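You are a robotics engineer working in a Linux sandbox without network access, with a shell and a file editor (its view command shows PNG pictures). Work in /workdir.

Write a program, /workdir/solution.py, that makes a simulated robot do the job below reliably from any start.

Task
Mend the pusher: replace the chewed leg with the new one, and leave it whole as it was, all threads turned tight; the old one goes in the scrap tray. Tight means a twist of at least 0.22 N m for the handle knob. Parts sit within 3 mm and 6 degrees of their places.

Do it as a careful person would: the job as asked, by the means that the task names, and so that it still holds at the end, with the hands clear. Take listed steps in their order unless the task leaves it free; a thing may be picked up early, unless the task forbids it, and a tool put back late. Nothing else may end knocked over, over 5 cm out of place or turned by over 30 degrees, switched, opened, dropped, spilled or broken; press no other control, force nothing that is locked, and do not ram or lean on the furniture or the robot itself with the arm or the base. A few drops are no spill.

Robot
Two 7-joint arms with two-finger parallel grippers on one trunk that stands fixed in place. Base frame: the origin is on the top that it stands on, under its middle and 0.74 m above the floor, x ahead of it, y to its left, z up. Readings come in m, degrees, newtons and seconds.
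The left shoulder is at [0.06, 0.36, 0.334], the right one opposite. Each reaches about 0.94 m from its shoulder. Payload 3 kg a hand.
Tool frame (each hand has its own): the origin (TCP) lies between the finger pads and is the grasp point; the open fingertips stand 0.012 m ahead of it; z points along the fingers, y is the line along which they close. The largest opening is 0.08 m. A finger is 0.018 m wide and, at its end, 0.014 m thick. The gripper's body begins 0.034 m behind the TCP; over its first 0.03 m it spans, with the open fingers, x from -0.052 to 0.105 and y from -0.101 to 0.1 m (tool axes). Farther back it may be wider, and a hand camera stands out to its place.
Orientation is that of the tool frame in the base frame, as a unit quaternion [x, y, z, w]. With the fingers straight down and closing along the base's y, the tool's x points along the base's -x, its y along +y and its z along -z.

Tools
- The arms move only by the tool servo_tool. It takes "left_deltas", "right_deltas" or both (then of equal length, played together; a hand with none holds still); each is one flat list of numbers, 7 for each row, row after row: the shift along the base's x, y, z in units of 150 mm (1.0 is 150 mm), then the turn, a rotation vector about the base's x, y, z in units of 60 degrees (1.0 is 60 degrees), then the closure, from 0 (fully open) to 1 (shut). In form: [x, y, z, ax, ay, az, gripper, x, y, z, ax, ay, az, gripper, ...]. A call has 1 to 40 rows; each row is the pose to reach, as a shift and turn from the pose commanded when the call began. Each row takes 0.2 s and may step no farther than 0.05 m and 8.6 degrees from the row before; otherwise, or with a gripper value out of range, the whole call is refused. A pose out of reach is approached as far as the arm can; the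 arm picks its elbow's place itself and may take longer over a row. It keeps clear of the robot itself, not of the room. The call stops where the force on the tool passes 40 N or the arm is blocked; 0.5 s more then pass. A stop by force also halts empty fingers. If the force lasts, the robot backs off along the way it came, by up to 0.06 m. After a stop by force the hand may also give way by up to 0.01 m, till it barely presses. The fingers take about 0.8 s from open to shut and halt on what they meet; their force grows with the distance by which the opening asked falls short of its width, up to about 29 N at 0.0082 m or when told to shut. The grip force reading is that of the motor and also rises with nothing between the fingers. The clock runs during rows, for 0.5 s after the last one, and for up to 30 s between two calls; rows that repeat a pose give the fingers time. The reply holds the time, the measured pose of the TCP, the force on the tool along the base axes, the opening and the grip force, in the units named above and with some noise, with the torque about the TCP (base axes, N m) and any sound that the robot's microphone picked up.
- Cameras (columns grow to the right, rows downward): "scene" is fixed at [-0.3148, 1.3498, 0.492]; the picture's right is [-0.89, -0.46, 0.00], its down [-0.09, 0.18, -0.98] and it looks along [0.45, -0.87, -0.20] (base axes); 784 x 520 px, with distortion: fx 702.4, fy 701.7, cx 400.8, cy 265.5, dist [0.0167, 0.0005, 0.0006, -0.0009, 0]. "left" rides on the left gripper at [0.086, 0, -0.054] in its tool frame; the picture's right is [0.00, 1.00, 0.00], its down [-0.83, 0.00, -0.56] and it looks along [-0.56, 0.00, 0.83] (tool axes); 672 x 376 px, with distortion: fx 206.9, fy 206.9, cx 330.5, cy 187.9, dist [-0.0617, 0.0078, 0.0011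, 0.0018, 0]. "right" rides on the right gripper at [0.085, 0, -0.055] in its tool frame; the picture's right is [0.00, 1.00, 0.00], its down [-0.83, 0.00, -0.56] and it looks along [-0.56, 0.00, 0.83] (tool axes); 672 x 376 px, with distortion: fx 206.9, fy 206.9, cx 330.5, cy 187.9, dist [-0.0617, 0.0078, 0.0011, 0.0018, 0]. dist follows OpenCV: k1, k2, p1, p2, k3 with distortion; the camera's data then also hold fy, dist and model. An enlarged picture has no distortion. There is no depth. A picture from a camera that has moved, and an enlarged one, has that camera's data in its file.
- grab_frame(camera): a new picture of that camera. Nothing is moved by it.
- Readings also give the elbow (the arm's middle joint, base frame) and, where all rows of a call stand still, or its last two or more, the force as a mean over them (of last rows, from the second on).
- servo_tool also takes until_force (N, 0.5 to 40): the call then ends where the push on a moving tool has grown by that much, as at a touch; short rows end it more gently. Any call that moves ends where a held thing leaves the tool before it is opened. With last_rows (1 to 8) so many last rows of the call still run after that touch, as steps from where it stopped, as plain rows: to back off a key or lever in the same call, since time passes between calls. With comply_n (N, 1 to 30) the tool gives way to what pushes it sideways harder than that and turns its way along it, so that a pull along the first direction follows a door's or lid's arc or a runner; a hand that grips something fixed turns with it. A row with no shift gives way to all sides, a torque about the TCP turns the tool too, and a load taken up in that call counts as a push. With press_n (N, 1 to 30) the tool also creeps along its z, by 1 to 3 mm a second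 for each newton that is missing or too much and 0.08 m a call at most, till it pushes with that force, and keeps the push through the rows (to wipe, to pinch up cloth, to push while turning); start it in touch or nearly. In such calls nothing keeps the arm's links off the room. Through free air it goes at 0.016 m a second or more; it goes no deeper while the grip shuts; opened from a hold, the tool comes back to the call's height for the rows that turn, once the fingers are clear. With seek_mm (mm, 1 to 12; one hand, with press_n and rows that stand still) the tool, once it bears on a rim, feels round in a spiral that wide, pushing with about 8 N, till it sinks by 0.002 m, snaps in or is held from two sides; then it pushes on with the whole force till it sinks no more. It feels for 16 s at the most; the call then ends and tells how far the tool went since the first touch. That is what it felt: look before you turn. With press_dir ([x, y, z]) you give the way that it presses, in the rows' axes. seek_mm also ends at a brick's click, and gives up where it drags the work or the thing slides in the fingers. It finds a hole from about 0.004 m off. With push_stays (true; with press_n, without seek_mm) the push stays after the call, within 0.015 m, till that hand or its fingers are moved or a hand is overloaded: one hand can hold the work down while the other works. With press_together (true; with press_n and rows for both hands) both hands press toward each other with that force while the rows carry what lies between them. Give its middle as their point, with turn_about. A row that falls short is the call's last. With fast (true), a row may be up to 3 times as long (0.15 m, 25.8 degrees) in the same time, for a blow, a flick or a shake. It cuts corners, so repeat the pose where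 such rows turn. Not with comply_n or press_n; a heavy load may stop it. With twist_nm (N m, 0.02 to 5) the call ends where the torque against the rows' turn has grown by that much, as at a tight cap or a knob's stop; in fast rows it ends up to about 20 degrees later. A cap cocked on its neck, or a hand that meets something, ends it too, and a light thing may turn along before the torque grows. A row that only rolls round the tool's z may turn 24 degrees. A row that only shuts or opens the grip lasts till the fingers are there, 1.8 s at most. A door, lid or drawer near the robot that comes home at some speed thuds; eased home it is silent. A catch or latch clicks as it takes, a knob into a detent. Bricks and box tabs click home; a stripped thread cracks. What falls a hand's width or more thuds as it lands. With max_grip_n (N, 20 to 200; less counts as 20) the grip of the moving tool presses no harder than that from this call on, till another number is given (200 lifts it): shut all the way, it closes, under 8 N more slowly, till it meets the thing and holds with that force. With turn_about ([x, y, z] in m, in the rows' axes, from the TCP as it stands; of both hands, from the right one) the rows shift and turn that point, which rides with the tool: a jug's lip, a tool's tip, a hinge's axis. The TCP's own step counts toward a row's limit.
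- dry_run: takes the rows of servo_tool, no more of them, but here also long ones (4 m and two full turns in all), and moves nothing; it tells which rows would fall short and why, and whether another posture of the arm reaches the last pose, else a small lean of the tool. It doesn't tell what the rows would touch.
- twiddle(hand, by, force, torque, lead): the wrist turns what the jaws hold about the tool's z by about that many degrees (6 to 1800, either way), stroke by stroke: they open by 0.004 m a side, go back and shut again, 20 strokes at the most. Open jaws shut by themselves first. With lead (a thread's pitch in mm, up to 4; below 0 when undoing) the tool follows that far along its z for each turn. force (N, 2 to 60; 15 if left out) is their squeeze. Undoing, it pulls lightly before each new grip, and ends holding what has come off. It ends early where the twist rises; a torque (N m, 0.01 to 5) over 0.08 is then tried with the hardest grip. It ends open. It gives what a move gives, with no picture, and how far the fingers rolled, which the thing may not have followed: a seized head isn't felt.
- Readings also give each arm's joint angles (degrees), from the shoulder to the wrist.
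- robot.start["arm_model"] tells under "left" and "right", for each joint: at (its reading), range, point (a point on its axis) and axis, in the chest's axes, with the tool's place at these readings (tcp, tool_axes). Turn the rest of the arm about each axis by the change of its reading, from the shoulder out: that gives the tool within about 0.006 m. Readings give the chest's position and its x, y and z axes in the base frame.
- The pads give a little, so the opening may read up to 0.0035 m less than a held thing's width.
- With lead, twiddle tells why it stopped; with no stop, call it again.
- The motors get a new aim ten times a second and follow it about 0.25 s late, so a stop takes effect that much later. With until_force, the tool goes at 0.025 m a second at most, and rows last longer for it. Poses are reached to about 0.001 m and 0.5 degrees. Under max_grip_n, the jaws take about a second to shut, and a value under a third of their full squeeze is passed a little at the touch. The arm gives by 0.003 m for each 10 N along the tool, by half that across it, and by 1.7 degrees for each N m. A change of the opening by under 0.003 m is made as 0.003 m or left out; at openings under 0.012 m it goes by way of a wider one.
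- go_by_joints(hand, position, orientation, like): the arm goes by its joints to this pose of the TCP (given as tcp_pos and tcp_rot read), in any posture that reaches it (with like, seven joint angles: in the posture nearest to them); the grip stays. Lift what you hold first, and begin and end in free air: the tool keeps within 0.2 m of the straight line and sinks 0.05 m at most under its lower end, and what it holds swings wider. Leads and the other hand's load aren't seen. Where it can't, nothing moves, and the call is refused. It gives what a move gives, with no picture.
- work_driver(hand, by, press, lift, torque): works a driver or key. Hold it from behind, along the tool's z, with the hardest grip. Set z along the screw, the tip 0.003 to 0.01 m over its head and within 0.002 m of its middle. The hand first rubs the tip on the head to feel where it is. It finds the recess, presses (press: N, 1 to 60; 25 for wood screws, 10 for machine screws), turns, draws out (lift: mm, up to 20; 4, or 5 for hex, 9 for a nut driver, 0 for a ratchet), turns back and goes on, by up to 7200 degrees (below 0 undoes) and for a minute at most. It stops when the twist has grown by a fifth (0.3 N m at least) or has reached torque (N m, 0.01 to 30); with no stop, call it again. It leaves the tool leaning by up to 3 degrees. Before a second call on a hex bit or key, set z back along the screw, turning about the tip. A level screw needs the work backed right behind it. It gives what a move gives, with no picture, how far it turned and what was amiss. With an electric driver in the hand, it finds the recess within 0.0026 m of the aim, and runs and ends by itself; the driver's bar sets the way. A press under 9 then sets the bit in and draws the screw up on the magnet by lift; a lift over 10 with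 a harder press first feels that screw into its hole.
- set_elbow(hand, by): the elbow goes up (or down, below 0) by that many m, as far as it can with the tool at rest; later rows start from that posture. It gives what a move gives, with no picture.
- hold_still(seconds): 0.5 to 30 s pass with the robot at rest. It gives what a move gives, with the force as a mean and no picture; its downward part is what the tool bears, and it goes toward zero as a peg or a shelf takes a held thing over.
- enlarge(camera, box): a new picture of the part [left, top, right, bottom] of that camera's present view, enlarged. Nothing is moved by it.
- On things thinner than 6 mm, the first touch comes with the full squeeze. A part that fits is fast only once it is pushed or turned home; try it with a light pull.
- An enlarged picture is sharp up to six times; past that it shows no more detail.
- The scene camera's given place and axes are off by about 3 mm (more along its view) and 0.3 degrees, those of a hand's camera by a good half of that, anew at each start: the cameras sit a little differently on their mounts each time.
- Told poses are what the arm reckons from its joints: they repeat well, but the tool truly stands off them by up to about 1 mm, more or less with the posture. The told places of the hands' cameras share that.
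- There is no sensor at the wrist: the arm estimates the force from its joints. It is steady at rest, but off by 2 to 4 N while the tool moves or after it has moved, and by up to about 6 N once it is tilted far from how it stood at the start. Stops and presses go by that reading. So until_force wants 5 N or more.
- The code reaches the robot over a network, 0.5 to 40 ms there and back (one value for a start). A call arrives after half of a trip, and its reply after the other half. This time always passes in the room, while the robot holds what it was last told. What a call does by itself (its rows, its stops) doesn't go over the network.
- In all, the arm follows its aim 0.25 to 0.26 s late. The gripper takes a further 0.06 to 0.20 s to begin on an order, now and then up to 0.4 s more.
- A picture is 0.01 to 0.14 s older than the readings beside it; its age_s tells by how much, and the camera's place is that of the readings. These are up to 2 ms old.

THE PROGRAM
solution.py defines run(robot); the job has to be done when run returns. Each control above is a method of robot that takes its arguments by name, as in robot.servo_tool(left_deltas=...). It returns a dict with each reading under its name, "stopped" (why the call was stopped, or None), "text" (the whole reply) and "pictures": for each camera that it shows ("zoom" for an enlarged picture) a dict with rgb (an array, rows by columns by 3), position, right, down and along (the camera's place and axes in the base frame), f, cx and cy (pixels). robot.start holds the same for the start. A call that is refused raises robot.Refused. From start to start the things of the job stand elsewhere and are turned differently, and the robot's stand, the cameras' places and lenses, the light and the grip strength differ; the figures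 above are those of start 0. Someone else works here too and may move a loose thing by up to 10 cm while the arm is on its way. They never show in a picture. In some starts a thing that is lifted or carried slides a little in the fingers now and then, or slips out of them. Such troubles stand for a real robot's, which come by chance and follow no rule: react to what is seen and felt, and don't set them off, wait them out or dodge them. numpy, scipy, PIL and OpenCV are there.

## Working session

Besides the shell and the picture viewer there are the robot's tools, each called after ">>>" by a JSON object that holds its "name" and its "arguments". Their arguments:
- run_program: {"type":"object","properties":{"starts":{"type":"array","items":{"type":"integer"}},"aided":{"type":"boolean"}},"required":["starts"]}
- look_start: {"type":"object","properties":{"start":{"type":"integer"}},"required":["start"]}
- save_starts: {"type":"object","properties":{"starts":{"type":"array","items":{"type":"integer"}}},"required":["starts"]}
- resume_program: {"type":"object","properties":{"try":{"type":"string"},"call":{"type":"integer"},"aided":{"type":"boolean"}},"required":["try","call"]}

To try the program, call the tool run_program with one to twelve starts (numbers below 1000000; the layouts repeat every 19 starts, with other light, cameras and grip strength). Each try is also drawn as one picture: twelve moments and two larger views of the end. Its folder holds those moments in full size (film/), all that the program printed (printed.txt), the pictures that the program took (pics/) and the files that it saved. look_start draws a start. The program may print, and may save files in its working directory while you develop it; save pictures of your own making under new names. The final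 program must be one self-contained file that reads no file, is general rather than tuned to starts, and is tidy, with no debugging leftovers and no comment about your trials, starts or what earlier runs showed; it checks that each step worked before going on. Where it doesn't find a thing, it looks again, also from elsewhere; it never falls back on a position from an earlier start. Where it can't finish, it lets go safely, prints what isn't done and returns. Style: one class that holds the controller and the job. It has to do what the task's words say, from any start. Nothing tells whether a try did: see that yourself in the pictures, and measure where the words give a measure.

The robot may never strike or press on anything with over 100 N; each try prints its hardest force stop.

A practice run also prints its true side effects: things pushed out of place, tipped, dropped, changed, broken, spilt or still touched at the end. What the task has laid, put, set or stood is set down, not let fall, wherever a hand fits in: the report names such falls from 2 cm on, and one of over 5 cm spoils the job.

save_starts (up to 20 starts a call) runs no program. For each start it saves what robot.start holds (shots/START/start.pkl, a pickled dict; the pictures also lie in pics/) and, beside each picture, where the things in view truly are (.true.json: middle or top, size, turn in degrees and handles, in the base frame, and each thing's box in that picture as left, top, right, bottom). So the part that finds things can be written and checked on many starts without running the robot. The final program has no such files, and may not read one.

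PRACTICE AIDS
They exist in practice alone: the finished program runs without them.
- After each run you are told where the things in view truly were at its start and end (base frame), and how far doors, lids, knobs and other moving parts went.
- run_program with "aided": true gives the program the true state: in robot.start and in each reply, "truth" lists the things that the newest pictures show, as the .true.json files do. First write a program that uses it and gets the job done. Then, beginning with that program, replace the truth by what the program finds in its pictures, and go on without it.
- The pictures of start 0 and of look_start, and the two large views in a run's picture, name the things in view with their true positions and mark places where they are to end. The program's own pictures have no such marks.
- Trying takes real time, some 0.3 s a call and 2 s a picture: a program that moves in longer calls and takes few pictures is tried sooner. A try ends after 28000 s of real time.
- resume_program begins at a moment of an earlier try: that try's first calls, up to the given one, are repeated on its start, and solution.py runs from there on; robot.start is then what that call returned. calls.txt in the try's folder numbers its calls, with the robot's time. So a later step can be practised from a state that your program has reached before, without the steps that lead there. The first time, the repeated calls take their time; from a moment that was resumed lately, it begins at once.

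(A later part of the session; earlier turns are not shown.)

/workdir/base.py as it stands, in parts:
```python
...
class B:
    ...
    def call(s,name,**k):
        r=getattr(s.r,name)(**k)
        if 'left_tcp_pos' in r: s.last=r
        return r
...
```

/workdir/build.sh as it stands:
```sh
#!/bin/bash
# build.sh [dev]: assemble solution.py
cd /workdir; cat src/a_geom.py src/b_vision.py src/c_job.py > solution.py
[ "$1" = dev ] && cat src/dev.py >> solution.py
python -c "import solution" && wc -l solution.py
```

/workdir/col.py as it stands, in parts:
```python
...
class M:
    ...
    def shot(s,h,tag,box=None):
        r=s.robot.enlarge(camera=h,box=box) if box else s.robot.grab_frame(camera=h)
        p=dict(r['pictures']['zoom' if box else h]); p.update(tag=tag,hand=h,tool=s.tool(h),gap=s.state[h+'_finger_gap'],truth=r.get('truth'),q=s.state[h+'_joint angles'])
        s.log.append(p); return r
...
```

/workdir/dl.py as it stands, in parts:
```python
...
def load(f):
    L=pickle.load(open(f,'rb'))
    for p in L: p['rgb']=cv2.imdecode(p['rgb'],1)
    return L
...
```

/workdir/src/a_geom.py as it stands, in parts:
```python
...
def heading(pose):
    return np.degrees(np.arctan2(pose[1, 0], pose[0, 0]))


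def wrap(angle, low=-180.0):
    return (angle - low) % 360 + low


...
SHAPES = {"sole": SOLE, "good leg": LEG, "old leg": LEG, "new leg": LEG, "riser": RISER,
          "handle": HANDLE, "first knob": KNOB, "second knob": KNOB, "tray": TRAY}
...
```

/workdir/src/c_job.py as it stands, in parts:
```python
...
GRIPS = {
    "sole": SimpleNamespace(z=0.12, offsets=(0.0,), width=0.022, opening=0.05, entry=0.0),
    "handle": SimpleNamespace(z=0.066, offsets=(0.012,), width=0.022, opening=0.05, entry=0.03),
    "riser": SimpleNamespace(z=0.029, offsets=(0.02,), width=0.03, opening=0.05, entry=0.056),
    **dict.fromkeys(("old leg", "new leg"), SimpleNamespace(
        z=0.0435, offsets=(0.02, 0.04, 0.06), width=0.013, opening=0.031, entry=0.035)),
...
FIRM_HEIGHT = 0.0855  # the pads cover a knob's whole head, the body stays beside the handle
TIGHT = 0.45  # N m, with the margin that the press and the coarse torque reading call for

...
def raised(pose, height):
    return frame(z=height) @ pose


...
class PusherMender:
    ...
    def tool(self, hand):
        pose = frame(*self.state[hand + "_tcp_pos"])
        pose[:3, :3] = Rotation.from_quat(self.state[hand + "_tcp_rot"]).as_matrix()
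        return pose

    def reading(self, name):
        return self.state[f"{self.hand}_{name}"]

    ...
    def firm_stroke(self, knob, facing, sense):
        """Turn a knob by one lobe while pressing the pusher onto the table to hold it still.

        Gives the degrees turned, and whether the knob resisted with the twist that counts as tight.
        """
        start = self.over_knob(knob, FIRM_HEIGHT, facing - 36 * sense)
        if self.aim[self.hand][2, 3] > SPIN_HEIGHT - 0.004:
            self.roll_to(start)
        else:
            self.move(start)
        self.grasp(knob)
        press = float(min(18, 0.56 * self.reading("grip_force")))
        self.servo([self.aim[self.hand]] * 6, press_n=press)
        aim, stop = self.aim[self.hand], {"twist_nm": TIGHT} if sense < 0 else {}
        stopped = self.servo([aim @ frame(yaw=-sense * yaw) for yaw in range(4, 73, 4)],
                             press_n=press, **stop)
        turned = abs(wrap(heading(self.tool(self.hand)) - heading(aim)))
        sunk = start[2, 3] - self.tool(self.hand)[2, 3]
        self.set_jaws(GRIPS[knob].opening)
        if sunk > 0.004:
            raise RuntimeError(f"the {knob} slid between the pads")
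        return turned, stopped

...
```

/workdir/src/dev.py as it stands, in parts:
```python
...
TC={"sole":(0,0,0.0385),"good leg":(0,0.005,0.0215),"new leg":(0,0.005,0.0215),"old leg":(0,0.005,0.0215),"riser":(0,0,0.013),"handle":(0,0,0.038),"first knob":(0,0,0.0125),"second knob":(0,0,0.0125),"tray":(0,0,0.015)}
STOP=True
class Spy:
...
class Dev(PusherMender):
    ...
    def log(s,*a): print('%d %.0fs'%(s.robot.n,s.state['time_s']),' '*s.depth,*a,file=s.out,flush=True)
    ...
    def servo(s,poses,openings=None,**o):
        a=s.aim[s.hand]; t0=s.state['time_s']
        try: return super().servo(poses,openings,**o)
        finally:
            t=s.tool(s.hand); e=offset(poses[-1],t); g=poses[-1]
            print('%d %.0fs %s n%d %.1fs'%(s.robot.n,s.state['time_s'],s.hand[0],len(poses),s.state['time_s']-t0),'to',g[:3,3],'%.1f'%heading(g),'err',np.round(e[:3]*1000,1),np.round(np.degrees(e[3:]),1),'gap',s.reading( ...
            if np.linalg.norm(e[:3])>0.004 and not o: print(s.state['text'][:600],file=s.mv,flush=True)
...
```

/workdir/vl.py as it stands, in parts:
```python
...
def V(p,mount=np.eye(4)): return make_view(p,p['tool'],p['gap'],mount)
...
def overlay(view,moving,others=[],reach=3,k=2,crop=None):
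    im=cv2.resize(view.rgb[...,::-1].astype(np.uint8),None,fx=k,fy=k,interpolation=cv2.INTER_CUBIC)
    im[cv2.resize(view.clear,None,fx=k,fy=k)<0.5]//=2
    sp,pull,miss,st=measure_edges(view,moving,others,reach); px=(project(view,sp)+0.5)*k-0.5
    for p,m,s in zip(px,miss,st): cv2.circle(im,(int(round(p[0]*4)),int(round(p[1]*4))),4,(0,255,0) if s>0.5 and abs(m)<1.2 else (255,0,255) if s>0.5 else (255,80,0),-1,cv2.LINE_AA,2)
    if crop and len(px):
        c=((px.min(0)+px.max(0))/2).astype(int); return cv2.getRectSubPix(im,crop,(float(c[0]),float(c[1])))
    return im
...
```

```bash
cd /workdir && tail -n 12 runs/020_start13/moves.txt; tail -n 12 runs/020_start0/moves.txt
```

```text
left_finger_gap: 0.0461
left_grip_force: 1.7
left_joint angles: [15.0, 13.5, 15.5, 148.4, -10.2, 18.9, -128.0]
left_elbow: [0.2, 0.3, 0.623]
right_tcp_pos: [-0.0003, -0.6994, 0.3999]
right_tcp_rot: [0.461, 0.887, 0.001, 0.0]
right_contact_force: [-2.2, 0.4, 0.5]
right_ft_torque: [-0.08, -0.45, -0.03]
right_finger_gap: 0.08
right_grip_force: 0.0
right_joint angles: [-36.9, -60.9, -44.4, 141.6, -37.6, 90.4, -7.7]
right_elbow: [
left_finger_gap: 0.0801
left_grip_force: 0.0
left_joint angles: [-31.4, -65.4, -46.3, 140.9, -41.3, 94.3, -3.8]
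left_elbow: [-0.1962, 0.2739, 0.5169]
right_tcp_pos: [0.2607, 0.1371, 0.0804]
right_tcp_rot: [0.808, -0.589, -0.001, 0.003]
right_contact_force: [-0.5, -0.9, 0.3]
right_ft_torque: [0.03, 0.1, 0.13]
right_finger_gap: 0.0459
right_grip_force: 1.1
right_joint angles: [104.7, 28.7, -34.4, 128.1, 31.4, 31.8, -61.6]
right_elbow: [0
```

```bash
cd /workdir && grep "^[0-9]* [0-9]*s [lr] " runs/020_start13/moves.txt | tail -n 9; grep "^[0-9]* [0-9]*s [lr] " runs/020_start0/moves.txt | tail -n 8; cat e9.py | head -60
```

```text
51 88s l n15 3.9s to [0.36 0.05 0.21] -155.9 err [-0.3 -0.   0.4] [ 0.   0.4 -0.1] gap 0.08 F [-1.6, 0.1, -0.2] Tz 0.0 q [ 20 -10  26 149   7  40  65] {} 
55 94s l n21 6.0s to [0.4307 0.1234 0.1496] 47.6 err [ 0.4 -0.2  0.3] [-0.  -0.3  0.1] gap 0.08 F [-0.9, 0.2, -0.1] Tz 0.04 q [  17    1   15  149    0   30 -100] {} 
57 96s l n3 1.5s to [0.4304 0.1233 0.1495] 11.7 err [0.3 0.1 0.1] [-0.1 -0.2  0.5] gap 0.0461 F [-2.2, -0.7, -0.1] Tz 0.07 q [  17    1   16  149    0   30 -136] {} 
58 99s l n13 3.2s to [0.4304 0.1233 0.0854] 11.7 err [ 0.4 -0.1 -0.2] [-0.1 -0.2  0. ] gap 0.0461 F [-1.0, 0.6, 1.1] Tz 0.26 q [  18   12   14  148   -8   20 -130] {'until_force': 9} 
59 100s l n1 1.4s to [0.4305 0.1234 0.0855] 11.7 err [ 0.2 -0.3 -0.1] [-0.   0.3  0. ] gap 0.0334 F [-1.2, 0.9, 0.9] Tz 0.24 q [  18   12   13  149   -8   20 -130] {} 
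60 102s l n6 1.8s to [0.4305 0.1235 0.0855] 11.7 err [ 0.6  0.4 -0.1] [0.2 0.1 0.1] gap 0.0334 F [-6.8, 4.4, 19.6] Tz 0.19 q [  18   12   13  148   -9   20 -129] {'press_n': 17.976000000000003} 
61 106s l n18 4.1s to [0.4312 0.1232 0.0856] 83.6 err [-0.1  0.  -0.1] [-0.1  0.2  0.1] gap 0.0334 F [-6.6, 5.1, 17.7] Tz 0.0 q [ 31  12   1 148  -2  20 -62] {'press_n': 17.976000000000003} 
62 108s l n1 1.7s to [0.4312 0.1231 0.0857] 83.5 err [-0.  -0.1 -0. ] [-0.3 -0.2 -0. ] gap 0.0454 F [-0.9, 0.9, 0.0] Tz -0.01 q [ 31  12   1 149  -2  19 -62] {} 
63 111s l n10 2.6s to [0.4304 0.1233 0.0854] 11.7 err [-0.5 -0.5  7.2] [-0.2 -0.3 -0.6] gap 0.0461 F [-1.1, -0.1, 1.4] Tz 0.34 q [  15   14   16  148  -10   19 -128] {} 
42 76s r n31 6.9s to [0.2612 0.14   0.1495] -37.1 err [-1.   0.3  0.2] [-0.4  0.1 -0. ] gap 0.0801 F [-0.3, 0.0, -0.6] Tz -0.05 q [110  20 -41 129  21  39 -89] {} 
44 78s r n3 1.5s to [0.2618 0.1391 0.1494] -72.8 err [ 0.5 -0.5  0.1] [ 0.2 -0.1  0.4] gap 0.0459 F [-0.6, -0.3, 0.8] Tz -0.09 q [116  22 -48 129  26  39 -57] {} 
45 81s r n13 3.2s to [0.2618 0.1391 0.0861] -72.8 err [-0.3  0.1 -0.1] [ 0.2  0.  -0.2] gap 0.0459 F [-0.5, -0.5, -0.5] Tz -0.03 q [110  30 -39 128  35  33 -63] {'until_force': 9} 
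46 82s r n1 1.6s to [0.2617 0.1391 0.0862] -72.8 err [-0.2  0.2 -0. ] [ 0.1 -0.1 -0.2] gap 0.0336 F [-0.7, -0.6, -0.4] Tz -0.04 q [110  30 -39 128  35  33 -63] {} 
47 84s r n6 1.7s to [0.2617 0.1392 0.0862] -72.7 err [-0.5 -0.4  0.1] [-0.  -0.3  0. ] gap 0.0336 F [-4.5, -3.5, 15.2] Tz -0.04 q [109  30 -39 128  35  33 -64] {'press_n': 16.128000000000004} 
48 88s r n18 4.2s to [0.2619 0.1398 0.0861] -0.8 err [ 0.5 -0.7  0. ] [0.1 0.2 0.2] gap 0.0336 F [-1.2, -0.5, 14.8] Tz -0.09 q [  92   25  -22  129   19   29 -125] {'press_n': 16.128000000000004} 
49 90s r n1 1.4s to [0.2624 0.1405 0.0861] -0.9 err [-0.2  0.3  0.1] [ 0.  -0.  -0.1] gap 0.0454 F [-0.2, 0.4, 1.4] Tz -0.08 q [  92   25  -22  129   19   29 -125] {} 
50 92s r n10 2.5s to [0.2618 0.1391 0.0861] -72.8 err [1.6 1.6 5.7] [-0.3  0.1 -0.6] gap 0.0459 F [-0.5, -0.9, 0.3] Tz 0.13 q [105  29 -34 128  31  32 -62] {} 
def rowsz(b,h,lst,**k):
    rows=[]
    for dz,a,g in lst: rows+=[0,0,dz/0.15,0,0,a/60,g]
    b.grip[h]=lst[-1][2]
    return b.call('servo_tool',**{h+'_deltas':[float(x) for x in rows]},**k)
def tz(b,h,n=8):
    v=np.array([b.call('hold_still',seconds=0.5)[h+'_ft_torque'] for i in range(n)])
    return '%.3f+-%.3f'%(v[:,2].mean(),v[:,2].std())

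def st(b,h):
    T=b.truth(b.call('grab_frame',camera='scene')); p,R=b.pose(h)
    s=[t for t in T if t['name']=='pusher sole'][0]; k=[t for t in T if t['name']=='handle knob' and t['centre'][0]>0.38][0]
    b.k=np.array(s['centre'])*[1,1,0]-0.098*np.array([np.cos(np.radians(s['yaw'])),np.sin(np.radians(s['yaw'])),0]); b.y=s['yaw']+180
    return 'z %.4f hand %.0f sole %.0f rel %.0f'%(p[2],np.degrees(np.arctan2(R[1,0],R[0,0])),s['yaw'],(k['yaw']-s['yaw'])%360)
def run(robot):
    b=B(robot); h='left'; b.grip['left']=1
    b.k=np.array([0.4305,0.1253,0]); b.y=47
    r=rowsz(b,h,[(0,-14*j,1) for j in range(1,7)])
    b.rel(h,g=0.4)
    b.move(h,b.k+[0,0,0.103]); b.rel(h,rv=(0,0,120),ang=24)
    def stroke(sign,z,P,G,tw,n=18):
        k=b.k.copy()
        b.move(h,b.pose(h)[0]*[1,1,0]+[0,0,0.09]);b.move(h,k+[0,0,0.09],down(b.y-sign*36)); b.move(h,k+[0,0,z],down(b.y-sign*36)); b.rel(h,g=1,max_grip_n=G)
        r=rowsz(b,h,[(0,0,1)]*6,press_n=P); f=r[h+'_contact_force'][2]; z1=b.pose(h)[0][2]
        r=rowsz(b,h,[(0,sign*72*j/n,1) for j in range(1,n+1)],press_n=P,**({'twist_nm':tw} if tw else {}))
        print(sign,z,P,G,tw,'| F',f,'z',z1,'|',st(b,h),'T',r[h+'_ft_torque'][2],'F',r[h+'_contact_force'][2],r[h+'_finger_gap'],r[h+'_grip_force'],str(r['stopped'])[:18])
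        b.rel(h,g=0.4)
    for z,P,G,tw in ((0.083,18,22,0.45),(0.083,25,200,0.5),(0.083,18,200,0.45),(0.083,25,22,0.5)):
        stroke(-1,z,P,G,tw); stroke(-1,z,P,G,tw)
        stroke(1,z,P,G,None)
```

```bash
cd /workdir && cat > solution.py <<'E'
import numpy as np
def run(robot):
    def c(tag,rows,**k):
        r=robot.servo_tool(left_deltas=[float(v) for dz,a,g in rows for v in (0,0,dz/0.15,0,0,a/60,g)],**k)
        print(tag,r['left_tcp_pos'],r['left_contact_force'],r['left_finger_gap'],r['stopped']); return r
    print(robot.start['text'][:300])
    r=robot.hold_still(seconds=1); print('hold',r['left_tcp_pos'],r['left_contact_force'])
    c('open',[(0,0,0.425)])
    c('up8',[(0.008,0,0.425)])
    c('turn',[(0,-7*i,0.425) for i in range(1,4)])
    def regrip():
        r=robot.hold_still(seconds=0.5)
        c('down',[(0.0855-r['left_tcp_pos'][2],0,0.425)])
        c('shut',[(0,0,1)])
        c('press',[(0,0,1)]*6,press_n=18)
        c('stroke',[(0,4*i,1) for i in range(1,6)],press_n=18)
    regrip()
    c('open+up',[(0,0,0.425),(0.008,0,0.425)])
    c('turn',[(0,-7*i,0.425) for i in range(1,4)])
    regrip()
    c('up2 shut',[(0.002,0,1)])
    c('open',[(0,0,0.425)])
    c('up4',[(0.004,0,0.425)])
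    c('turn',[(0,-7*i,0.425) for i in range(1,4)])
    regrip()
    c('still',[(0,0,1)]*2)
    c('open',[(0,0,0.425)])
    c('up8',[(0.008,0,0.425)])
    c('turn',[(0,-7*i,0.425) for i in range(1,4)])
    regrip()
    c('open in press',[(0,0,0.425)]+[(0,-5*i,0.425) for i in range(1,5)],press_n=18)
    c('up8',[(0.008,0,0.425)])
E
```

```text
(no output)
```

>>> {"name": "resume_program", "arguments": {"try": "020_start13", "call": 61, "aided": true}}

```text
start 13: the program ran to its end; ended at 151 s after 36 calls; force stops 0; side effects: none; picture: runs/021_start13/film.png
truly, at the start (base frame, m): pusher sole middle [0.363, 0.052, 0.039], turned -132.0 degrees; leg middle [0.129, -0.098, 0.022], turned 168.0 degrees; leg middle [0.377, 0.04, 0.022], turned 48.0 degrees; riser middle [0.363, 0.052, 0.041], turned -132.0 degrees; pusher handle middle [0.363, 0.052, 0.092], turned -132.0 degrees; handle knob middle [0.429, 0.124, 0.076], turned -132.0 degrees; handle knob middle [0.297, -0.022, 0.076], turned -132.0 degrees; chewed leg middle [0.35, 0.063, 0.022], turned -132.0 degrees; scrap top [0.32, -0.352, 0.004], turned 94.0 degrees; pusher leaflet middle [0.58, 0.022, 0.133], turned -90.0 degrees; scrap tray middle [0.32, -0.352, 0.015], turned 94.0 degrees; clamp knob middle [0.4, 0.352, 0.013], turned -70.0 degrees; clamp knob middle [0.4, 0.427, 0.013], turned -90.0 degrees
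truly, at the end (base frame, m): pusher sole middle [0.356, 0.057, 0.039], turned -139.0 degrees; leg middle [0.129, -0.098, 0.022], turned 168.0 degrees; leg middle [0.368, 0.044, 0.022], turned 41.0 degrees; riser middle [0.356, 0.058, 0.041], turned -139.0 degrees; pusher handle middle [0.356, 0.058, 0.092], turned -139.0 degrees; handle knob middle [0.431, 0.122, 0.077], turned 9.0 degrees; handle knob middle [0.282, -0.007, 0.076], turned -139.0 degrees; chewed leg middle [0.345, 0.071, 0.022], turned -139.0 degrees; scrap top [0.32, -0.352, 0.004], turned 94.0 degrees; pusher leaflet middle [0.58, 0.022, 0.133], turned -90.0 degrees; clamp knob middle [0.4, 0.352, 0.013], turned -70.0 degrees; clamp knob middle [0.4, 0.427, 0.013], turned -90.0 degrees; spacer middle [0.395, 0.495, 0.014], turned -90.0 degrees; spacer middle [0.395, 0.555, 0.014], turned -90.0 degrees
time_s: 106.3
left_tcp_pos: [0.4313, 0.123, 0.0857]
left_tcp_rot: [0.745, 0.666, 0.005, -0.002]
left_contact_force: [-6.6, 5.1, 17.7]
left_ft_torque: [0.11, 0.07, 0.0]
left_finger_gap: 0.0334
left_grip_force: 32.3
left_joint angles: [31.2, 11.9, 1.2, 148.5, -2.2, 19.7, -62.0]
left_elbow: [0.1839, 0.
hold [0.4315, 0.1229, 0.0857] [-5.9, 4.6, 17.2]
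open [0.4315, 0.1228, 0.0857] [-1.1, 0.4, -0.8] 0.0454 None
up8 [0.4306, 0.1228, 0.0864] [-0.8, 0.2, 0.1] 0.0454 None
turn [0.4309, 0.1232, 0.0865] [-0.8, -0.4, -0.6] 0.0454 None
down [0.4307, 0.1235, 0.0855] [0.0, -0.4, -0.1] 0.0454 None
shut [0.4308, 0.1234, 0.0855] [0.1, -0.5, 0.1] 0.0323 None
press [0.4312, 0.1232, 0.0855] [-5.1, 2.9, 18.4] 0.0323 None
stroke [0.4311, 0.1226, 0.0855] [-4.7, 2.9, 20.0] 0.0323 None
open+up [0.4306, 0.1237, 0.0855] [0.0, 0.8, -0.2] 0.0464 None
turn [0.4308, 0.123, 0.0857] [-1.7, 0.8, -1.1] 0.0464 None
down [0.4307, 0.123, 0.0856] [-1.7, 0.8, -1.1] 0.0464 None
shut [0.431, 0.1229, 0.0859] [-0.4, 0.8, -0.5] 0.0334 None
press [0.4318, 0.122, 0.0852] [-2.7, 2.6, 17.3] 0.0334 None
stroke [0.4317, 0.1222, 0.0852] [-1.1, 0.0, 16.5] 0.0334 None
up2 shut [0.4318, 0.1221, 0.0852] [-0.9, 1.2, 11.9] 0.0334 None
open [0.4315, 0.1224, 0.0852] [-1.4, -0.1, -0.5] 0.0464 None
up4 [0.431, 0.1236, 0.0842] [-0.9, -0.4, 0.0] 0.0464 None
turn [0.4311, 0.1236, 0.0842] [0.1, -1.5, 0.8] 0.0464 None
down [0.4311, 0.1232, 0.0855] [-0.9, -1.2, -0.1] 0.0464 None
shut [0.4311, 0.1232, 0.0856] [1.6, -0.1, 0.3] 0.033 None
press [0.432, 0.1227, 0.0852] [-3.1, 1.9, 18.1] 0.033 None
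stroke [0.4321, 0.1227, 0.0853] [-2.7, 2.7, 17.8] 0.033 None
still [0.4321, 0.1227, 0.0853] [-2.6, 2.5, 17.7] 0.033 None
open [0.4321, 0.1226, 0.0852] [-0.6, -0.1, 0.1] 0.0459 None
up8 [0.4304, 0.123, 0.086] [0.2, 0.7, 0.5] 0.0459 None
turn [0.4305, 0.123, 0.0861] [-0.7, 0.3, -0.5] 0.0459 None
down [0.4305, 0.1229, 0.086] [-0.7, 0.3, -0.3] 0.0459 None
shut [0.4306, 0.1231, 0.0852] [0.0, -0.1, -0.8] 0.033 None
press [0.4311, 0.1227, 0.0849] [-4.8, 0.9, 19.4] 0.033 None
stroke [0.4313, 0.1226, 0.085] [-6.4, 1.7, 18.4] 0.033 None
open in press [0.4301, 0.1233, 0.0777] [-0.6, 0.5, 1.4] 0.0466 None
up8 [0.4303, 0.1232, 0.0849] [-0.8, 0.0, 1.2] 0.0459 None
```

```bash
cd /workdir && python - <<'E'
s=open('src/c_job.py').read()
old=s[s.index("        turned = abs(wrap(heading(self.tool(self.hand)) - heading(aim)))"):s.index("        if sunk > 0.004:")]
new='''        end = self.tool(self.hand)
        turned, sunk = abs(wrap(heading(end) - heading(aim))), start[2, 3] - end[2, 3]
        # The arm's aim lies below the tool by as much as the arm gives under the press.
        self.aim[self.hand] = raised(end, -GIVE * max(press, self.reading("contact_force")[2]))
        self.servo([end] * 4, [GRIPS[knob].opening] * 4)
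        self.aim[self.hand] = self.tool(self.hand)
'''
s=s.replace(old,new)
s=s.replace('''TIGHT = 0.45''','''GIVE = 0.0004  # m per N
TIGHT = 0.45''')
open('src/c_job.py','w').write(s)
E
sed -i 's/^STOP=True/STOP=False/' src/dev.py; ./build.sh dev
```

```text
1272 solution.py
```

>>> {"name": "run_program", "arguments": {"starts": [13,0,2], "aided": true}}

```text
start 13: the program ran to its end; ended at 555 s after 324 calls; force stops 0; side effects: pb riser is still touched; picture: runs/022_start13/film.png
truly, at the start (base frame, m): pusher sole middle [0.363, 0.052, 0.039], turned -132.0 degrees; leg middle [0.129, -0.098, 0.022], turned 168.0 degrees; leg middle [0.377, 0.04, 0.022], turned 48.0 degrees; riser middle [0.363, 0.052, 0.041], turned -132.0 degrees; pusher handle middle [0.363, 0.052, 0.092], turned -132.0 degrees; handle knob middle [0.429, 0.124, 0.076], turned -132.0 degrees; handle knob middle [0.297, -0.022, 0.076], turned -132.0 degrees; chewed leg middle [0.35, 0.063, 0.022], turned -132.0 degrees; scrap top [0.32, -0.352, 0.004], turned 94.0 degrees; pusher leaflet middle [0.58, 0.022, 0.133], turned -90.0 degrees; scrap tray middle [0.32, -0.352, 0.015], turned 94.0 degrees; clamp knob middle [0.4, 0.352, 0.013], turned -70.0 degrees; clamp knob middle [0.4, 0.427, 0.013], turned -90.0 degrees
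truly, at the end (base frame, m): pusher sole middle [0.364, 0.051, 0.039], turned -131.0 degrees; leg middle [0.351, 0.063, 0.022], turned -132.0 degrees; leg middle [0.377, 0.04, 0.022], turned 49.0 degrees; riser middle [0.381, 0.15, 0.344], turned 90.0 degrees; pusher handle middle [0.34, -0.12, 0.038], turned 30.0 degrees; handle knob middle [0.359, 0.182, 0.013], turned 28.0 degrees; handle knob middle [0.181, 0.001, 0.013], turned 85.0 degrees; chewed leg middle [0.321, -0.354, 0.026], turned -86.0 degrees; scrap top [0.32, -0.352, 0.004], turned 94.0 degrees; pusher leaflet middle [0.58, 0.022, 0.133], turned -90.0 degrees
lay_aside riser: the riser does not sit well in the hand
assemble riser: the riser does not sit well in the hand
assemble riser: the riser does not sit well in the hand
assemble riser: the riser does not sit well in the hand
assemble riser: the riser does not sit well in the hand
assemble riser: the riser does not sit well in the hand
assemble riser: the riser does not sit well in the hand
FAILED   ~~~~~~~~~~~^^^^^^^^^^^^^^^^^^^^^^^^^^^^^^^^^^^^^^
  File "solution.py", line 1256, in g
    try: r=f(s,*a,**k)
           ~^^^^^^^^^^
  File "solution.py", line 925, in insert
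    raise RuntimeError(f"the {name} does not sit well in the hand")
RuntimeError: the riser does not sit well in the hand

start 0: the program ran to its end; ended at 446 s after 278 calls; force stops 0; side effects: none; picture: runs/022_start0/film.png
truly, at the start (base frame, m): pusher sole middle [0.34, 0.081, 0.039], turned -37.0 degrees; leg middle [0.125, -0.07, 0.022], turned 67.0 degrees; leg middle [0.35, 0.095, 0.022], turned 143.0 degrees; riser middle [0.34, 0.081, 0.041], turned -37.0 degrees; pusher handle middle [0.34, 0.081, 0.092], turned -37.0 degrees; handle knob middle [0.262, 0.139, 0.076], turned -37.0 degrees; handle knob middle [0.419, 0.021, 0.076], turned -37.0 degrees; chewed leg middle [0.329, 0.067, 0.022], turned -37.0 degrees; scrap top [0.455, -0.17, 0.004], turned -90.0 degrees; pusher leaflet middle [0.621, 0.083, 0.133], turned -92.0 degrees; clamp knob middle [0.45, 0.402, 0.013], turned -70.0 degrees; feather middle [0.358, 0.418, 0.008], turned -90.0 degrees; clamp knob middle [0.45, 0.477, 0.013], turned -90.0 degrees; feather middle [0.359, 0.466, 0.008], turned -93.0 degrees; feather middle [0.275, 0.417, 0.008], turned -88.0 degrees; scrap tray middle [0.455, -0.17, 0.015], turned -90.0 degrees
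truly, at the end (base frame, m): pusher sole middle [0.333, 0.085, 0.039], turned -35.0 degrees; leg middle [0.323, 0.07, 0.022], turned -35.0 degrees; leg middle [0.344, 0.099, 0.022], turned 145.0 degrees; riser middle [0.12, 0.08, 0.013], turned -15.0 degrees; pusher handle middle [0.341, 0.26, 0.038], turned -60.0 degrees; handle knob middle [0.259, -0.02, 0.013], turned 178.0 degrees; handle knob middle [0.339, -0.08, 0.013], turned -177.0 degrees; chewed leg middle [0.456, -0.17, 0.026], turned -90.0 degrees; scrap top [0.455, -0.17, 0.004], turned -90.0 degrees; pusher leaflet middle [0.621, 0.083, 0.133], turned -92.0 degrees; scrap tray middle [0.455, -0.17, 0.015], turned -90.0 degrees; clamp knob middle [0.45, 0.402, 0.013], turned -70.0 degrees; feather middle [0.358, 0.418, 0.008], turned -90.0 degrees; feather middle [0.275, 0.417, 0.008], turned -88.0 degrees
lay_aside riser: the riser does not sit well in the hand
assemble new leg: the new leg is not where it was
assemble new leg: the new leg does not sit well in the hand
assemble new leg: the new leg does not sit well in the hand
assemble new leg: the new leg does not sit well in the hand
assemble riser: the left hand has no way to [0.  0.7 0.4]
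assemble riser: the left hand has no way to [0.  0.7 0.4]
assemble riser: the left hand has no way to [0.  0.7 0.4]
assemble riser: the left hand has no way to [0.  0.7 0.4]
assemble riser: the left hand has no way to [0.  0.7 0.4]
assemble riser: the left hand has no way to [0.  0.7 0.4]
FAILED  self.travel(self.with_wrist(self.hand, x, y, 0.4, -45))
    ~~~~~~~~~~~^^^^^^^^^^^^^^^^^^^^^^^^^^^^^^^^^^^^^^^^^^^^
  File "solution.py", line 621, in travel
    raise RuntimeError(f"the {self.hand} hand has no way to {goal[:3, 3].round(2)}")
RuntimeError: the left hand has no way to [0.  0.7 0.4]

start 2: the program ran to its end; ended at 540 s after 332 calls; force stops 0; side effects: pb riser is still touched; picture: runs/022_start2/film.png
truly, at the start (base frame, m): pusher sole middle [0.226, 0.037, 0.039], turned -34.0 degrees; leg middle [0.219, -0.221, 0.022], turned -13.0 degrees; leg middle [0.236, 0.052, 0.022], turned 146.0 degrees; pusher handle middle [0.226, 0.037, 0.092], turned -34.0 degrees; handle knob middle [0.146, 0.092, 0.076], turned -34.0 degrees; handle knob middle [0.308, -0.018, 0.076], turned -34.0 degrees; chewed leg middle [0.216, 0.023, 0.022], turned -34.0 degrees; scrap top [0.405, -0.17, 0.004], turned -90.0 degrees; pusher leaflet middle [0.571, 0.06, 0.133], turned -89.0 degrees; scrap tray middle [0.405, -0.17, 0.015], turned -90.0 degrees; clamp knob middle [0.4, 0.402, 0.013], turned -70.0 degrees; clamp knob middle [0.4, 0.477, 0.013], turned -90.0 degrees; feather middle [0.308, 0.418, 0.008], turned -90.0 degrees; feather middle [0.309, 0.466, 0.008], turned -93.0 degrees; spacer middle [0.395, 0.545, 0.014], turned -90.0 degrees; feather middle [0.225, 0.417, 0.008], turned -88.0 degrees
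truly, at the end (base frame, m): pusher sole middle [0.226, 0.038, 0.039], turned -34.0 degrees; leg middle [0.217, 0.023, 0.022], turned -34.0 degrees; leg middle [0.236, 0.052, 0.022], turned 146.0 degrees; riser middle [0.38, -0.15, 0.343], turned -90.0 degrees; pusher handle middle [0.341, 0.182, 0.038], turned -105.0 degrees; handle knob middle [0.259, 0.141, 0.013], turned -180.0 degrees; handle knob middle [0.379, 0.04, 0.013], turned -173.0 degrees; chewed leg middle [0.405, -0.17, 0.026], turned -90.0 degrees; scrap tray middle [0.405, -0.17, 0.015], turned -90.0 degrees; pusher leaflet middle [0.571, 0.06, 0.133], turned -89.0 degrees
assemble riser: the riser does not sit well in the hand
assemble riser: the riser does not sit well in the hand
assemble riser: the riser does not sit well in the hand
assemble riser: the riser does not sit well in the hand
assemble riser: the riser does not sit well in the hand
assemble riser: the riser does not sit well in the hand
FAILED   ~~~~~~~~~~~^^^^^^^^^^^^^^^^^^^^^^^^^^^^^^^^^^^^^^
  File "solution.py", line 1256, in g
    try: r=f(s,*a,**k)
           ~^^^^^^^^^^
  File "solution.py", line 925, in insert
    raise RuntimeError(f"the {name} does not sit well in the hand")
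RuntimeError: the riser does not sit well in the hand
```

```bash
cd /workdir && grep -v "^ \|^Trace\|^$" runs/022_start13/log.txt | sed -n 17,150p | cut -c1-150 | sed 's/ tilt 0$//'
```

```text
52 87s   fit sole/None n1 sup 0.73 d -1.3 -1.4 0.2 | 0.1 -0.1 0.1 err -1.9 1.5 -1.7 -0.4
52 87s   < scars  0.1897
52 87s   < scars  0.0087
52 87s  < cramped  0.0
52 87s  > unscrew first knob l
56 93s    fit sole/None n1 sup 0.65 d 0.2 -0.4 0.3 | 0.0 0.0 0.0 err -0.3 1.5 -0.5 -0.3
56 93s    fit first knob/sole n3 sup 0.90 d 0.0 -0.0 -0.1 | -0.0 -0.0 -36.2 err 1.2 -0.6 0.4 -0.5
56 93s   < reach_knob first knob 0.0
59 99s    < grasp first knob None gap 0.0334 31.6 z 0.0857 q [  14   12   17  148  -11   20 -128]
62 106s   < firm_stroke first knob [71.8569  0.    ] gap 0.0454 0.2 z 0.0862 q [ 27  12   5 149  -4  20 -61]
64 110s    < grasp first knob None gap 0.0334 32.1 z 0.0854 q [  13   12   18  148  -11   20 -128]
67 117s   < firm_stroke first knob [71.9707  0.    ] gap 0.0454 0.0 z 0.086 q [ 26  12   6 149  -4  19 -60]
69 121s    < grasp first knob None gap 0.0334 32.1 z 0.0858 q [  12   12   18  148  -12   20 -127]
72 128s   < firm_stroke first knob [72.1997  0.    ] gap 0.0466 0.0 z 0.0863 q [ 25  12   6 149  -5  19 -60]
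84 182s   < spin first knob None gap 0.0323 31.7 z 0.0986 q [ 40  10  -7 149   3  22  59]
86 183s   fit first knob/left n3 sup 0.80 d 0.9 0.3 0.5 | -0.0 0.0 15.7 err 1.8 -1.4 0.3 -0.6
86 183s   fit sole/None n1 sup 0.73 d -1.5 1.9 -0.3 | -0.0 -0.1 0.4 err -1.3 1.2 -0.8 0.1
86 183s  > lay_aside first knob l
87 183s   < choose first knob left cost 0.5 goal [0.36 0.18] -45
87 183s   > set_down first knob l
91 188s     stop: stopped in row 5 (left hand): the force on the tool changed by as much [0.3587 0.1805 0.0263] F [-0.6, 1.7, -1.2] Tz -0.07
91 189s    < lower  0.0002 gap 0.0323 31.6 z 0.0263 q [ 38  16  -3 162  16   2 -12]
93 191s  > unscrew second knob l
100 202s    fit sole/None n1 sup 0.77 d 1.5 -1.7 0.2 | 0.0 0.0 0.3 err 0.3 -0.6 -0.6 0.4
100 202s    fit second knob/sole n3 sup 0.77 d -0.2 0.1 0.2 | -0.0 -0.0 -35.6 err 0.3 0.8 0.6 0.8
100 202s   < reach_knob second knob 0.0
103 208s    < grasp second knob None gap 0.0334 31.8 z 0.0858 q [ 72   9 -16 153   9  18  36]
106 216s   < firm_stroke second knob [72.3304  0.    ] gap 0.0466 0.0 z 0.0868 q [ 58   9  -3 154   1  18 -31]
108 220s    < grasp second knob None gap 0.0334 31.7 z 0.0856 q [ 67   9 -11 153   6  18  38]
111 227s   < firm_stroke second knob [71.7609  0.    ] gap 0.0454 0.1 z 0.0866 q [ 53   9   2 154  -2  17 -28]
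113 231s    < grasp second knob None gap 0.0334 31.7 z 0.0854 q [ 62   9  -6 154   4  17  39]
116 238s   < firm_stroke second knob [72.0074  0.    ] gap 0.0466 0.0 z 0.0864 q [ 48   9   6 154  -4  17 -27]
128 290s   < spin second knob None gap 0.0322 32.0 z 0.0985 q [  29    7   24  154   -9   20 -148]
130 292s   fit second knob/right n3 sup 0.84 d -1.7 0.2 0.0 | 0.0 -0.0 12.3 err -1.0 -0.2 0.6 -1.0 tilt 1
130 292s   fit sole/None n1 sup 0.71 d 1.2 -1.6 0.0 | -0.0 0.0 0.6 err 1.6 -0.8 -0.6 -0.0
130 292s  > lay_aside second knob r
131 292s   < choose second knob right cost 0.4 goal [0.18 0.  ] 12
131 292s   > set_down second knob r
135 296s     stop: stopped in row 5 (right hand): the force on the tool changed by as muc [0.1822 0.0003 0.0269] F [-1.6, 1.5, 0.2] Tz 0.21
135 297s    < lower  0.0003 gap 0.0322 31.4 z 0.0269 q [  52   19   11  155  -32    7 -114]
137 299s  > lay_aside handle r
138 299s   < choose handle right cost 1.0 goal [ 0.34 -0.12] 30
138 299s   > pick handle r
141 305s    fit sole/None n1 sup 0.89 d -0.8 0.3 0.0 | 0.0 -0.0 0.2 err 0.8 -0.5 -0.6 0.2
141 305s    fit handle/sole n1 sup 0.84 d 0.2 -0.1 -0.4 | 0.0 -0.2 0.1 err -0.6 -0.6 -0.5 0.3
144 309s    < grasp handle None gap 0.0218 32.5 z 0.1195 q [ 25  15  28 137 -14  30  14]
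146 311s    fit handle/right n1 sup 0.36 d -1.5 -0.6 2.3 | 0.1 2.1 -0.2 err 0.2 -1.0 1.8 0.4
146 311s    fit handle/right n18 sup 0.45 d -1.4 -0.6 1.6 | 0.0 1.6 -0.1 err 0.0 -1.0 1.1 0.4
146 311s    fit sole/None n1 sup 0.87 d -1.0 -0.2 0.3 | -0.0 0.0 -0.1 err -0.9 -0.0 -0.3 0.1
147 311s   < choose handle right cost 0.6 goal [ 0.34 -0.12] 30
147 311s   > set_down handle r
151 319s     stop: stopped in row 5 (right hand): the force on the tool changed by as muc [ 0.3501 -0.1134  0.0654] F [0.3, -0.7, 2.8] Tz -0.01
151 320s    < lower  0.0007 gap 0.0218 32.5 z 0.0654 q [  14   11   21  158  -21   11 -154]
153 322s  > lay_aside riser r
154 322s   < choose riser right cost 1.1 goal [0.26 0.14] -105
154 322s   > pick riser r
157 328s    fit sole/None n1 sup 0.84 d 1.3 -0.6 -0.2 | 0.0 -0.0 0.0 err 0.4 -0.6 -0.5 0.1
157 328s    fit riser/sole n1 sup 0.77 d 0.2 -0.4 -0.1 | 0.0 -0.3 0.1 err 0.6 -1.0 -0.1 0.2
160 332s    < grasp riser None gap 0.0298 32.3 z 0.0574 q [ 29  24  22 137 -23  22  22]
162 334s    fit riser/right n1 sup 0.29 d -1.9 -0.8 -0.9 | 0.1 0.1 -0.0 err -1.1 -0.7 -0.5 0.1
162 334s    fit riser/right n18 sup 0.29 d -1.9 -0.8 -1.0 | 0.1 0.1 -0.0 err -1.1 -0.7 -0.6 0.1
162 334s   SETBACK the riser does not sit well in the hand
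162 334s  > recover  r
163 335s  > lay_aside riser r
164 335s   < choose riser right cost 0.5 goal [0.26 0.14] -105
164 335s   > set_down riser r
168 339s     stop: stopped in row 6 (right hand): the force on the tool changed by as muc [0.2548 0.121  0.0294] F [-1.5, -0.1, 1.6] Tz 0.06
168 341s    < lower  0.0004 gap 0.0298 32.4 z 0.0294 q [ 39  33  25 130 -34  24  17]
170 343s  > scrap old leg r
174 350s   < choose old leg tray left cost 3.8 goal [ 0.317 -0.354] -86
174 350s   > pick old leg l
177 356s    fit sole/None n1 sup 0.84 d -0.5 2.3 -0.1 | -0.0 0.1 -0.1 err 0.0 1.7 -0.6 0.0
177 356s    fit old leg/sole n1 sup 0.90 d 0.2 -0.0 0.1 | 0.0 0.6 0.0 err 0.2 1.2 -0.4 0.0
177 356s    < scars  0.1088
180 360s    < grasp old leg None gap 0.0126 31.2 z 0.0434 q [  73   20  -28  150   39   15 -122]
182 361s    fit old leg/left n1 sup 0.63 d 1.6 0.7 0.5 | -0.0 -0.8 -0.3 err 1.6 0.6 0.5 -0.5
182 361s    fit sole/None n1 sup 0.60 d -0.3 0.2 0.6 | -0.0 -0.0 -0.7 err -0.4 0.5 0.0 -0.7
183 361s   < choose old leg tray left cost 1.6 goal [ 0.317 -0.354] -86
183 361s   > set_down old leg tray l
186 367s    fit tray/None n1 sup 0.97 d 0.0 -0.2 1.5 | -0.0 -0.1 0.4 err 2.3 1.1 -0.8 -0.1
186 367s    fit old leg/left n1 sup 0.63 d -0.1 -0.0 0.9 | -0.2 -0.1 0.1 err 1.9 0.7 0.7 -0.3 tilt 1
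189 370s     stop: stopped in row 6 (left hand): the force on the tool changed by as much [ 0.3114 -0.2947  0.0473] F [-1.7, 1.1, 0.1] Tz 0.01
189 372s    < lower  0.0011 gap 0.0126 31.8 z 0.0473 q [ 66  49   4  88  -5  43 -14]
191 374s  > assemble new leg l
192 374s   < choose new leg sole left cost 1.0 goal [0.348 0.066] -132
192 374s   > pick new leg l
195 377s    fit new leg/None n2 sup 0.96 d -1.5 2.0 0.1 | 0.0 0.0 0.0 err -1.3 -0.3 -0.9 -0.4
198 382s    < grasp new leg None gap 0.0126 31.9 z 0.0436 q [ 41  27  31 140 -40  22 -85]
200 382s    fit new leg/left n1 sup 0.78 d 0.9 1.0 -0.9 | 0.2 0.1 0.2 err -0.7 1.3 -0.7 -0.3
201 382s   < choose new leg sole left cost 0.0 goal [0.348 0.066] -132
201 382s   > insert new leg l
204 386s    fit sole/None n1 sup 0.66 d 0.0 0.7 -0.5 | 0.0 -0.0 0.1 err -0.4 1.2 -0.4 -0.6
204 386s    fit new leg/left n1 sup 0.73 d 0.7 0.8 0.2 | 0.2 -0.1 0.0 err 0.1 2.0 -0.8 0.4
207 389s     stop: stopped in row 6 (left hand): the force on the tool changed by as much [0.3619 0.0826 0.0438] F [-0.2, 1.2, -0.8] Tz 0.12
207 391s    < lower  -0.0005 gap 0.0126 32.1 z 0.0438 q [ 14  19  22 151 -30  14 -67]
210 393s   fit sole/None n1 sup 0.76 d 0.1 -0.4 0.1 | -0.0 0.0 -0.2 err -0.4 0.8 -0.4 -0.8
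210 393s   fit new leg/sole n1 sup 0.87 d -0.2 -0.1 0.2 | 0.0 0.7 -0.0 err -0.0 0.9 -0.2 0.2
210 393s  > assemble riser l
214 400s   < choose riser sole right cost 1.3 goal [0.365 0.051] -132
214 400s   > pick riser r
217 406s    fit riser/None n1 sup 0.68 d -1.2 -0.7 -0.1 | 0.0 0.0 -0.1 err -0.2 -0.4 -0.1 -0.1
220 410s    < grasp riser None gap 0.0298 31.9 z 0.0285 q [ 37  34  27 129 -37  24  19]
222 411s    fit riser/right n1 sup 0.40 d -0.6 -0.4 -0.7 | 0.0 -0.1 -0.2 err -0.8 -0.6 -1.1 -0.4
222 411s    fit riser/right n18 sup 0.42 d -1.5 -0.4 1.5 | 0.0 1.6 -0.4 err -1.3 -0.6 1.0 -0.5
223 411s   < choose riser sole right cost 0.1 goal [0.365 0.051] -132
223 411s   > insert riser r
226 414s    fit sole/None n1 sup 0.00 d 0.0 0.0 -0.1 | 0.0 -0.0 -0.0 err -0.4 0.8 -0.5 -0.8
226 414s    fit sole/None n3 sup 0.06 d -61.9 95.5 -0.2 | 0.0 -0.0 -76.1 err -108.4 -37.4 -0.5 -76.9
226 414s    > overview  r
239 429s    fit sole/None n3 sup 0.55 d -0.9 -1.8 -0.4 | -0.0 -0.1 0.4 err -1.3 -1.0 -0.7 -0.4
239 429s    fit riser/right n1 sup 0.00 d 0.0 -0.0 0.0 | 0.0 -0.0 0.0 err -1.5 -0.4 1.0 -0.4
239 429s    fit riser/right n18 sup 0.00 d -15.2 -0.1 2.3 | -0.0 6.9 -0.0 err -15.5 -0.5 1.4 -0.4
239 429s   SETBACK the riser does not sit well in the hand
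239 429s  > recover  r
239 429s  > assemble riser r
240 429s   < choose riser sole right cost 0.1 goal [0.364 0.053] -131
240 429s   > insert riser r
243 438s    fit sole/None n1 sup 0.00 d 0.0 -0.0 0.2 | 0.0 0.0 0.0 err -1.3 -1.0 -0.5 -0.4
243 438s    fit sole/None n3 sup 0.09 d -61.9 110.7 0.3 | -0.0 0.0 -66.7 err -125.7 -14.5 -0.5 -67.0
243 438s    > overview  r
256 454s    fit sole/None n3 sup 0.56 d 0.0 -0.7 -1.4 | 0.0 0.0 -0.4 err -1.2 -1.7 -2.2 -0.8
256 454s    fit riser/right n1 sup 0.00 d 0.0 0.0 0.0 | -0.0 -0.0 0.0 err -1.6 0.1 1.3 -0.5
256 454s    fit riser/right n18 sup 0.00 d -15.2 -0.1 2.3 | -0.0 6.9 -0.0 err -15.6 -0.0 1.7 -0.5
256 454s   SETBACK the riser does not sit well in the hand
256 454s  > recover  r
256 454s  > assemble riser r
257 454s   < choose riser sole right cost 0.1 goal [0.364 0.053] -132
257 454s   > insert riser r
260 463s    fit sole/None n1 sup 0.00 d -0.0 0.0 1.7 | -0.0 -0.0 0.0 err -1.2 -1.7 -0.5 -0.8
260 463s    fit sole/None n3 sup 0.11 d -5.6 134.8 1.5 | -0.0 -0.0 21.8 err 43.2 126.0 -0.7 21.0
260 463s    > overview  r
273 479s    fit sole/None n3 sup 0.56 d 0.7 0.8 1.1 | -0.0 -0.0 0.4 err -0.6 -0.9 -1.1 -0.4
273 479s    fit riser/right n1 sup 0.00 d 0.0 0.0 0.0 | -0.0 0.0 -0.0 err -1.3 -0.5 1.2 -0.7
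273 479s    fit riser/right n18 sup 0.00 d -15.2 -0.1 2.3 | -0.0 6.9 -0.0 err -15.3 -0.6 1.6 -0.7
```

```bash
cd /workdir && cat > shot.py <<'E'
# shot.py run call[:fitindex] ... -> tmp/s.png  (overlay of fits; call:r = raw)
from vl import *
run=sys.argv[1]; L={p['call']:p for p in load('runs/%s/log.pkl'%run)}
ims=[]
for a in sys.argv[2:]:
    c,_,k=a.partition(':'); p=L[int(c)]; v=V(p,p['mount'])
    if k=='r' or not p['fits']: im=cv2.resize(p['rgb'][...,::-1],None,fx=2,fy=2,interpolation=cv2.INTER_CUBIC); t=''
    else:
        name,pose,sup,slack,before,poses,group=p['fits'][int(k or 0)]
        mov=[(SHAPES[n],pose@np.linalg.inv(before)@poses[n]) for n in group]; oth=[(SHAPES[n],poses[n]) for n in poses if n not in group]
        im=overlay(v,mov,oth); t='%s %.2f'%(name,sup)
    im=np.ascontiguousarray(im[:,W0:W1]) if (W0:=int(os.environ.get('X0',270)))is not None and (W1:=int(os.environ.get('X1',1070))) else im
    cv2.putText(im,a+' '+t,(5,20),0,0.6,(255,255,0),2); ims.append(im)
n=int(os.environ.get('C',2))
while len(ims)%n and len(ims)>n: ims.append(ims[0]*0)
im=np.vstack([np.hstack(ims[i:i+n]) for i in range(0,len(ims),n)]); s=float(os.environ.get('S',1))
cv2.imwrite('tmp/s.png',cv2.resize(im,None,fx=s,fy=s,interpolation=cv2.INTER_AREA))
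E
X0=370 X1=970 C=3 python shot.py 022_start13 146:1 162 226
```

```text
(no output)
```

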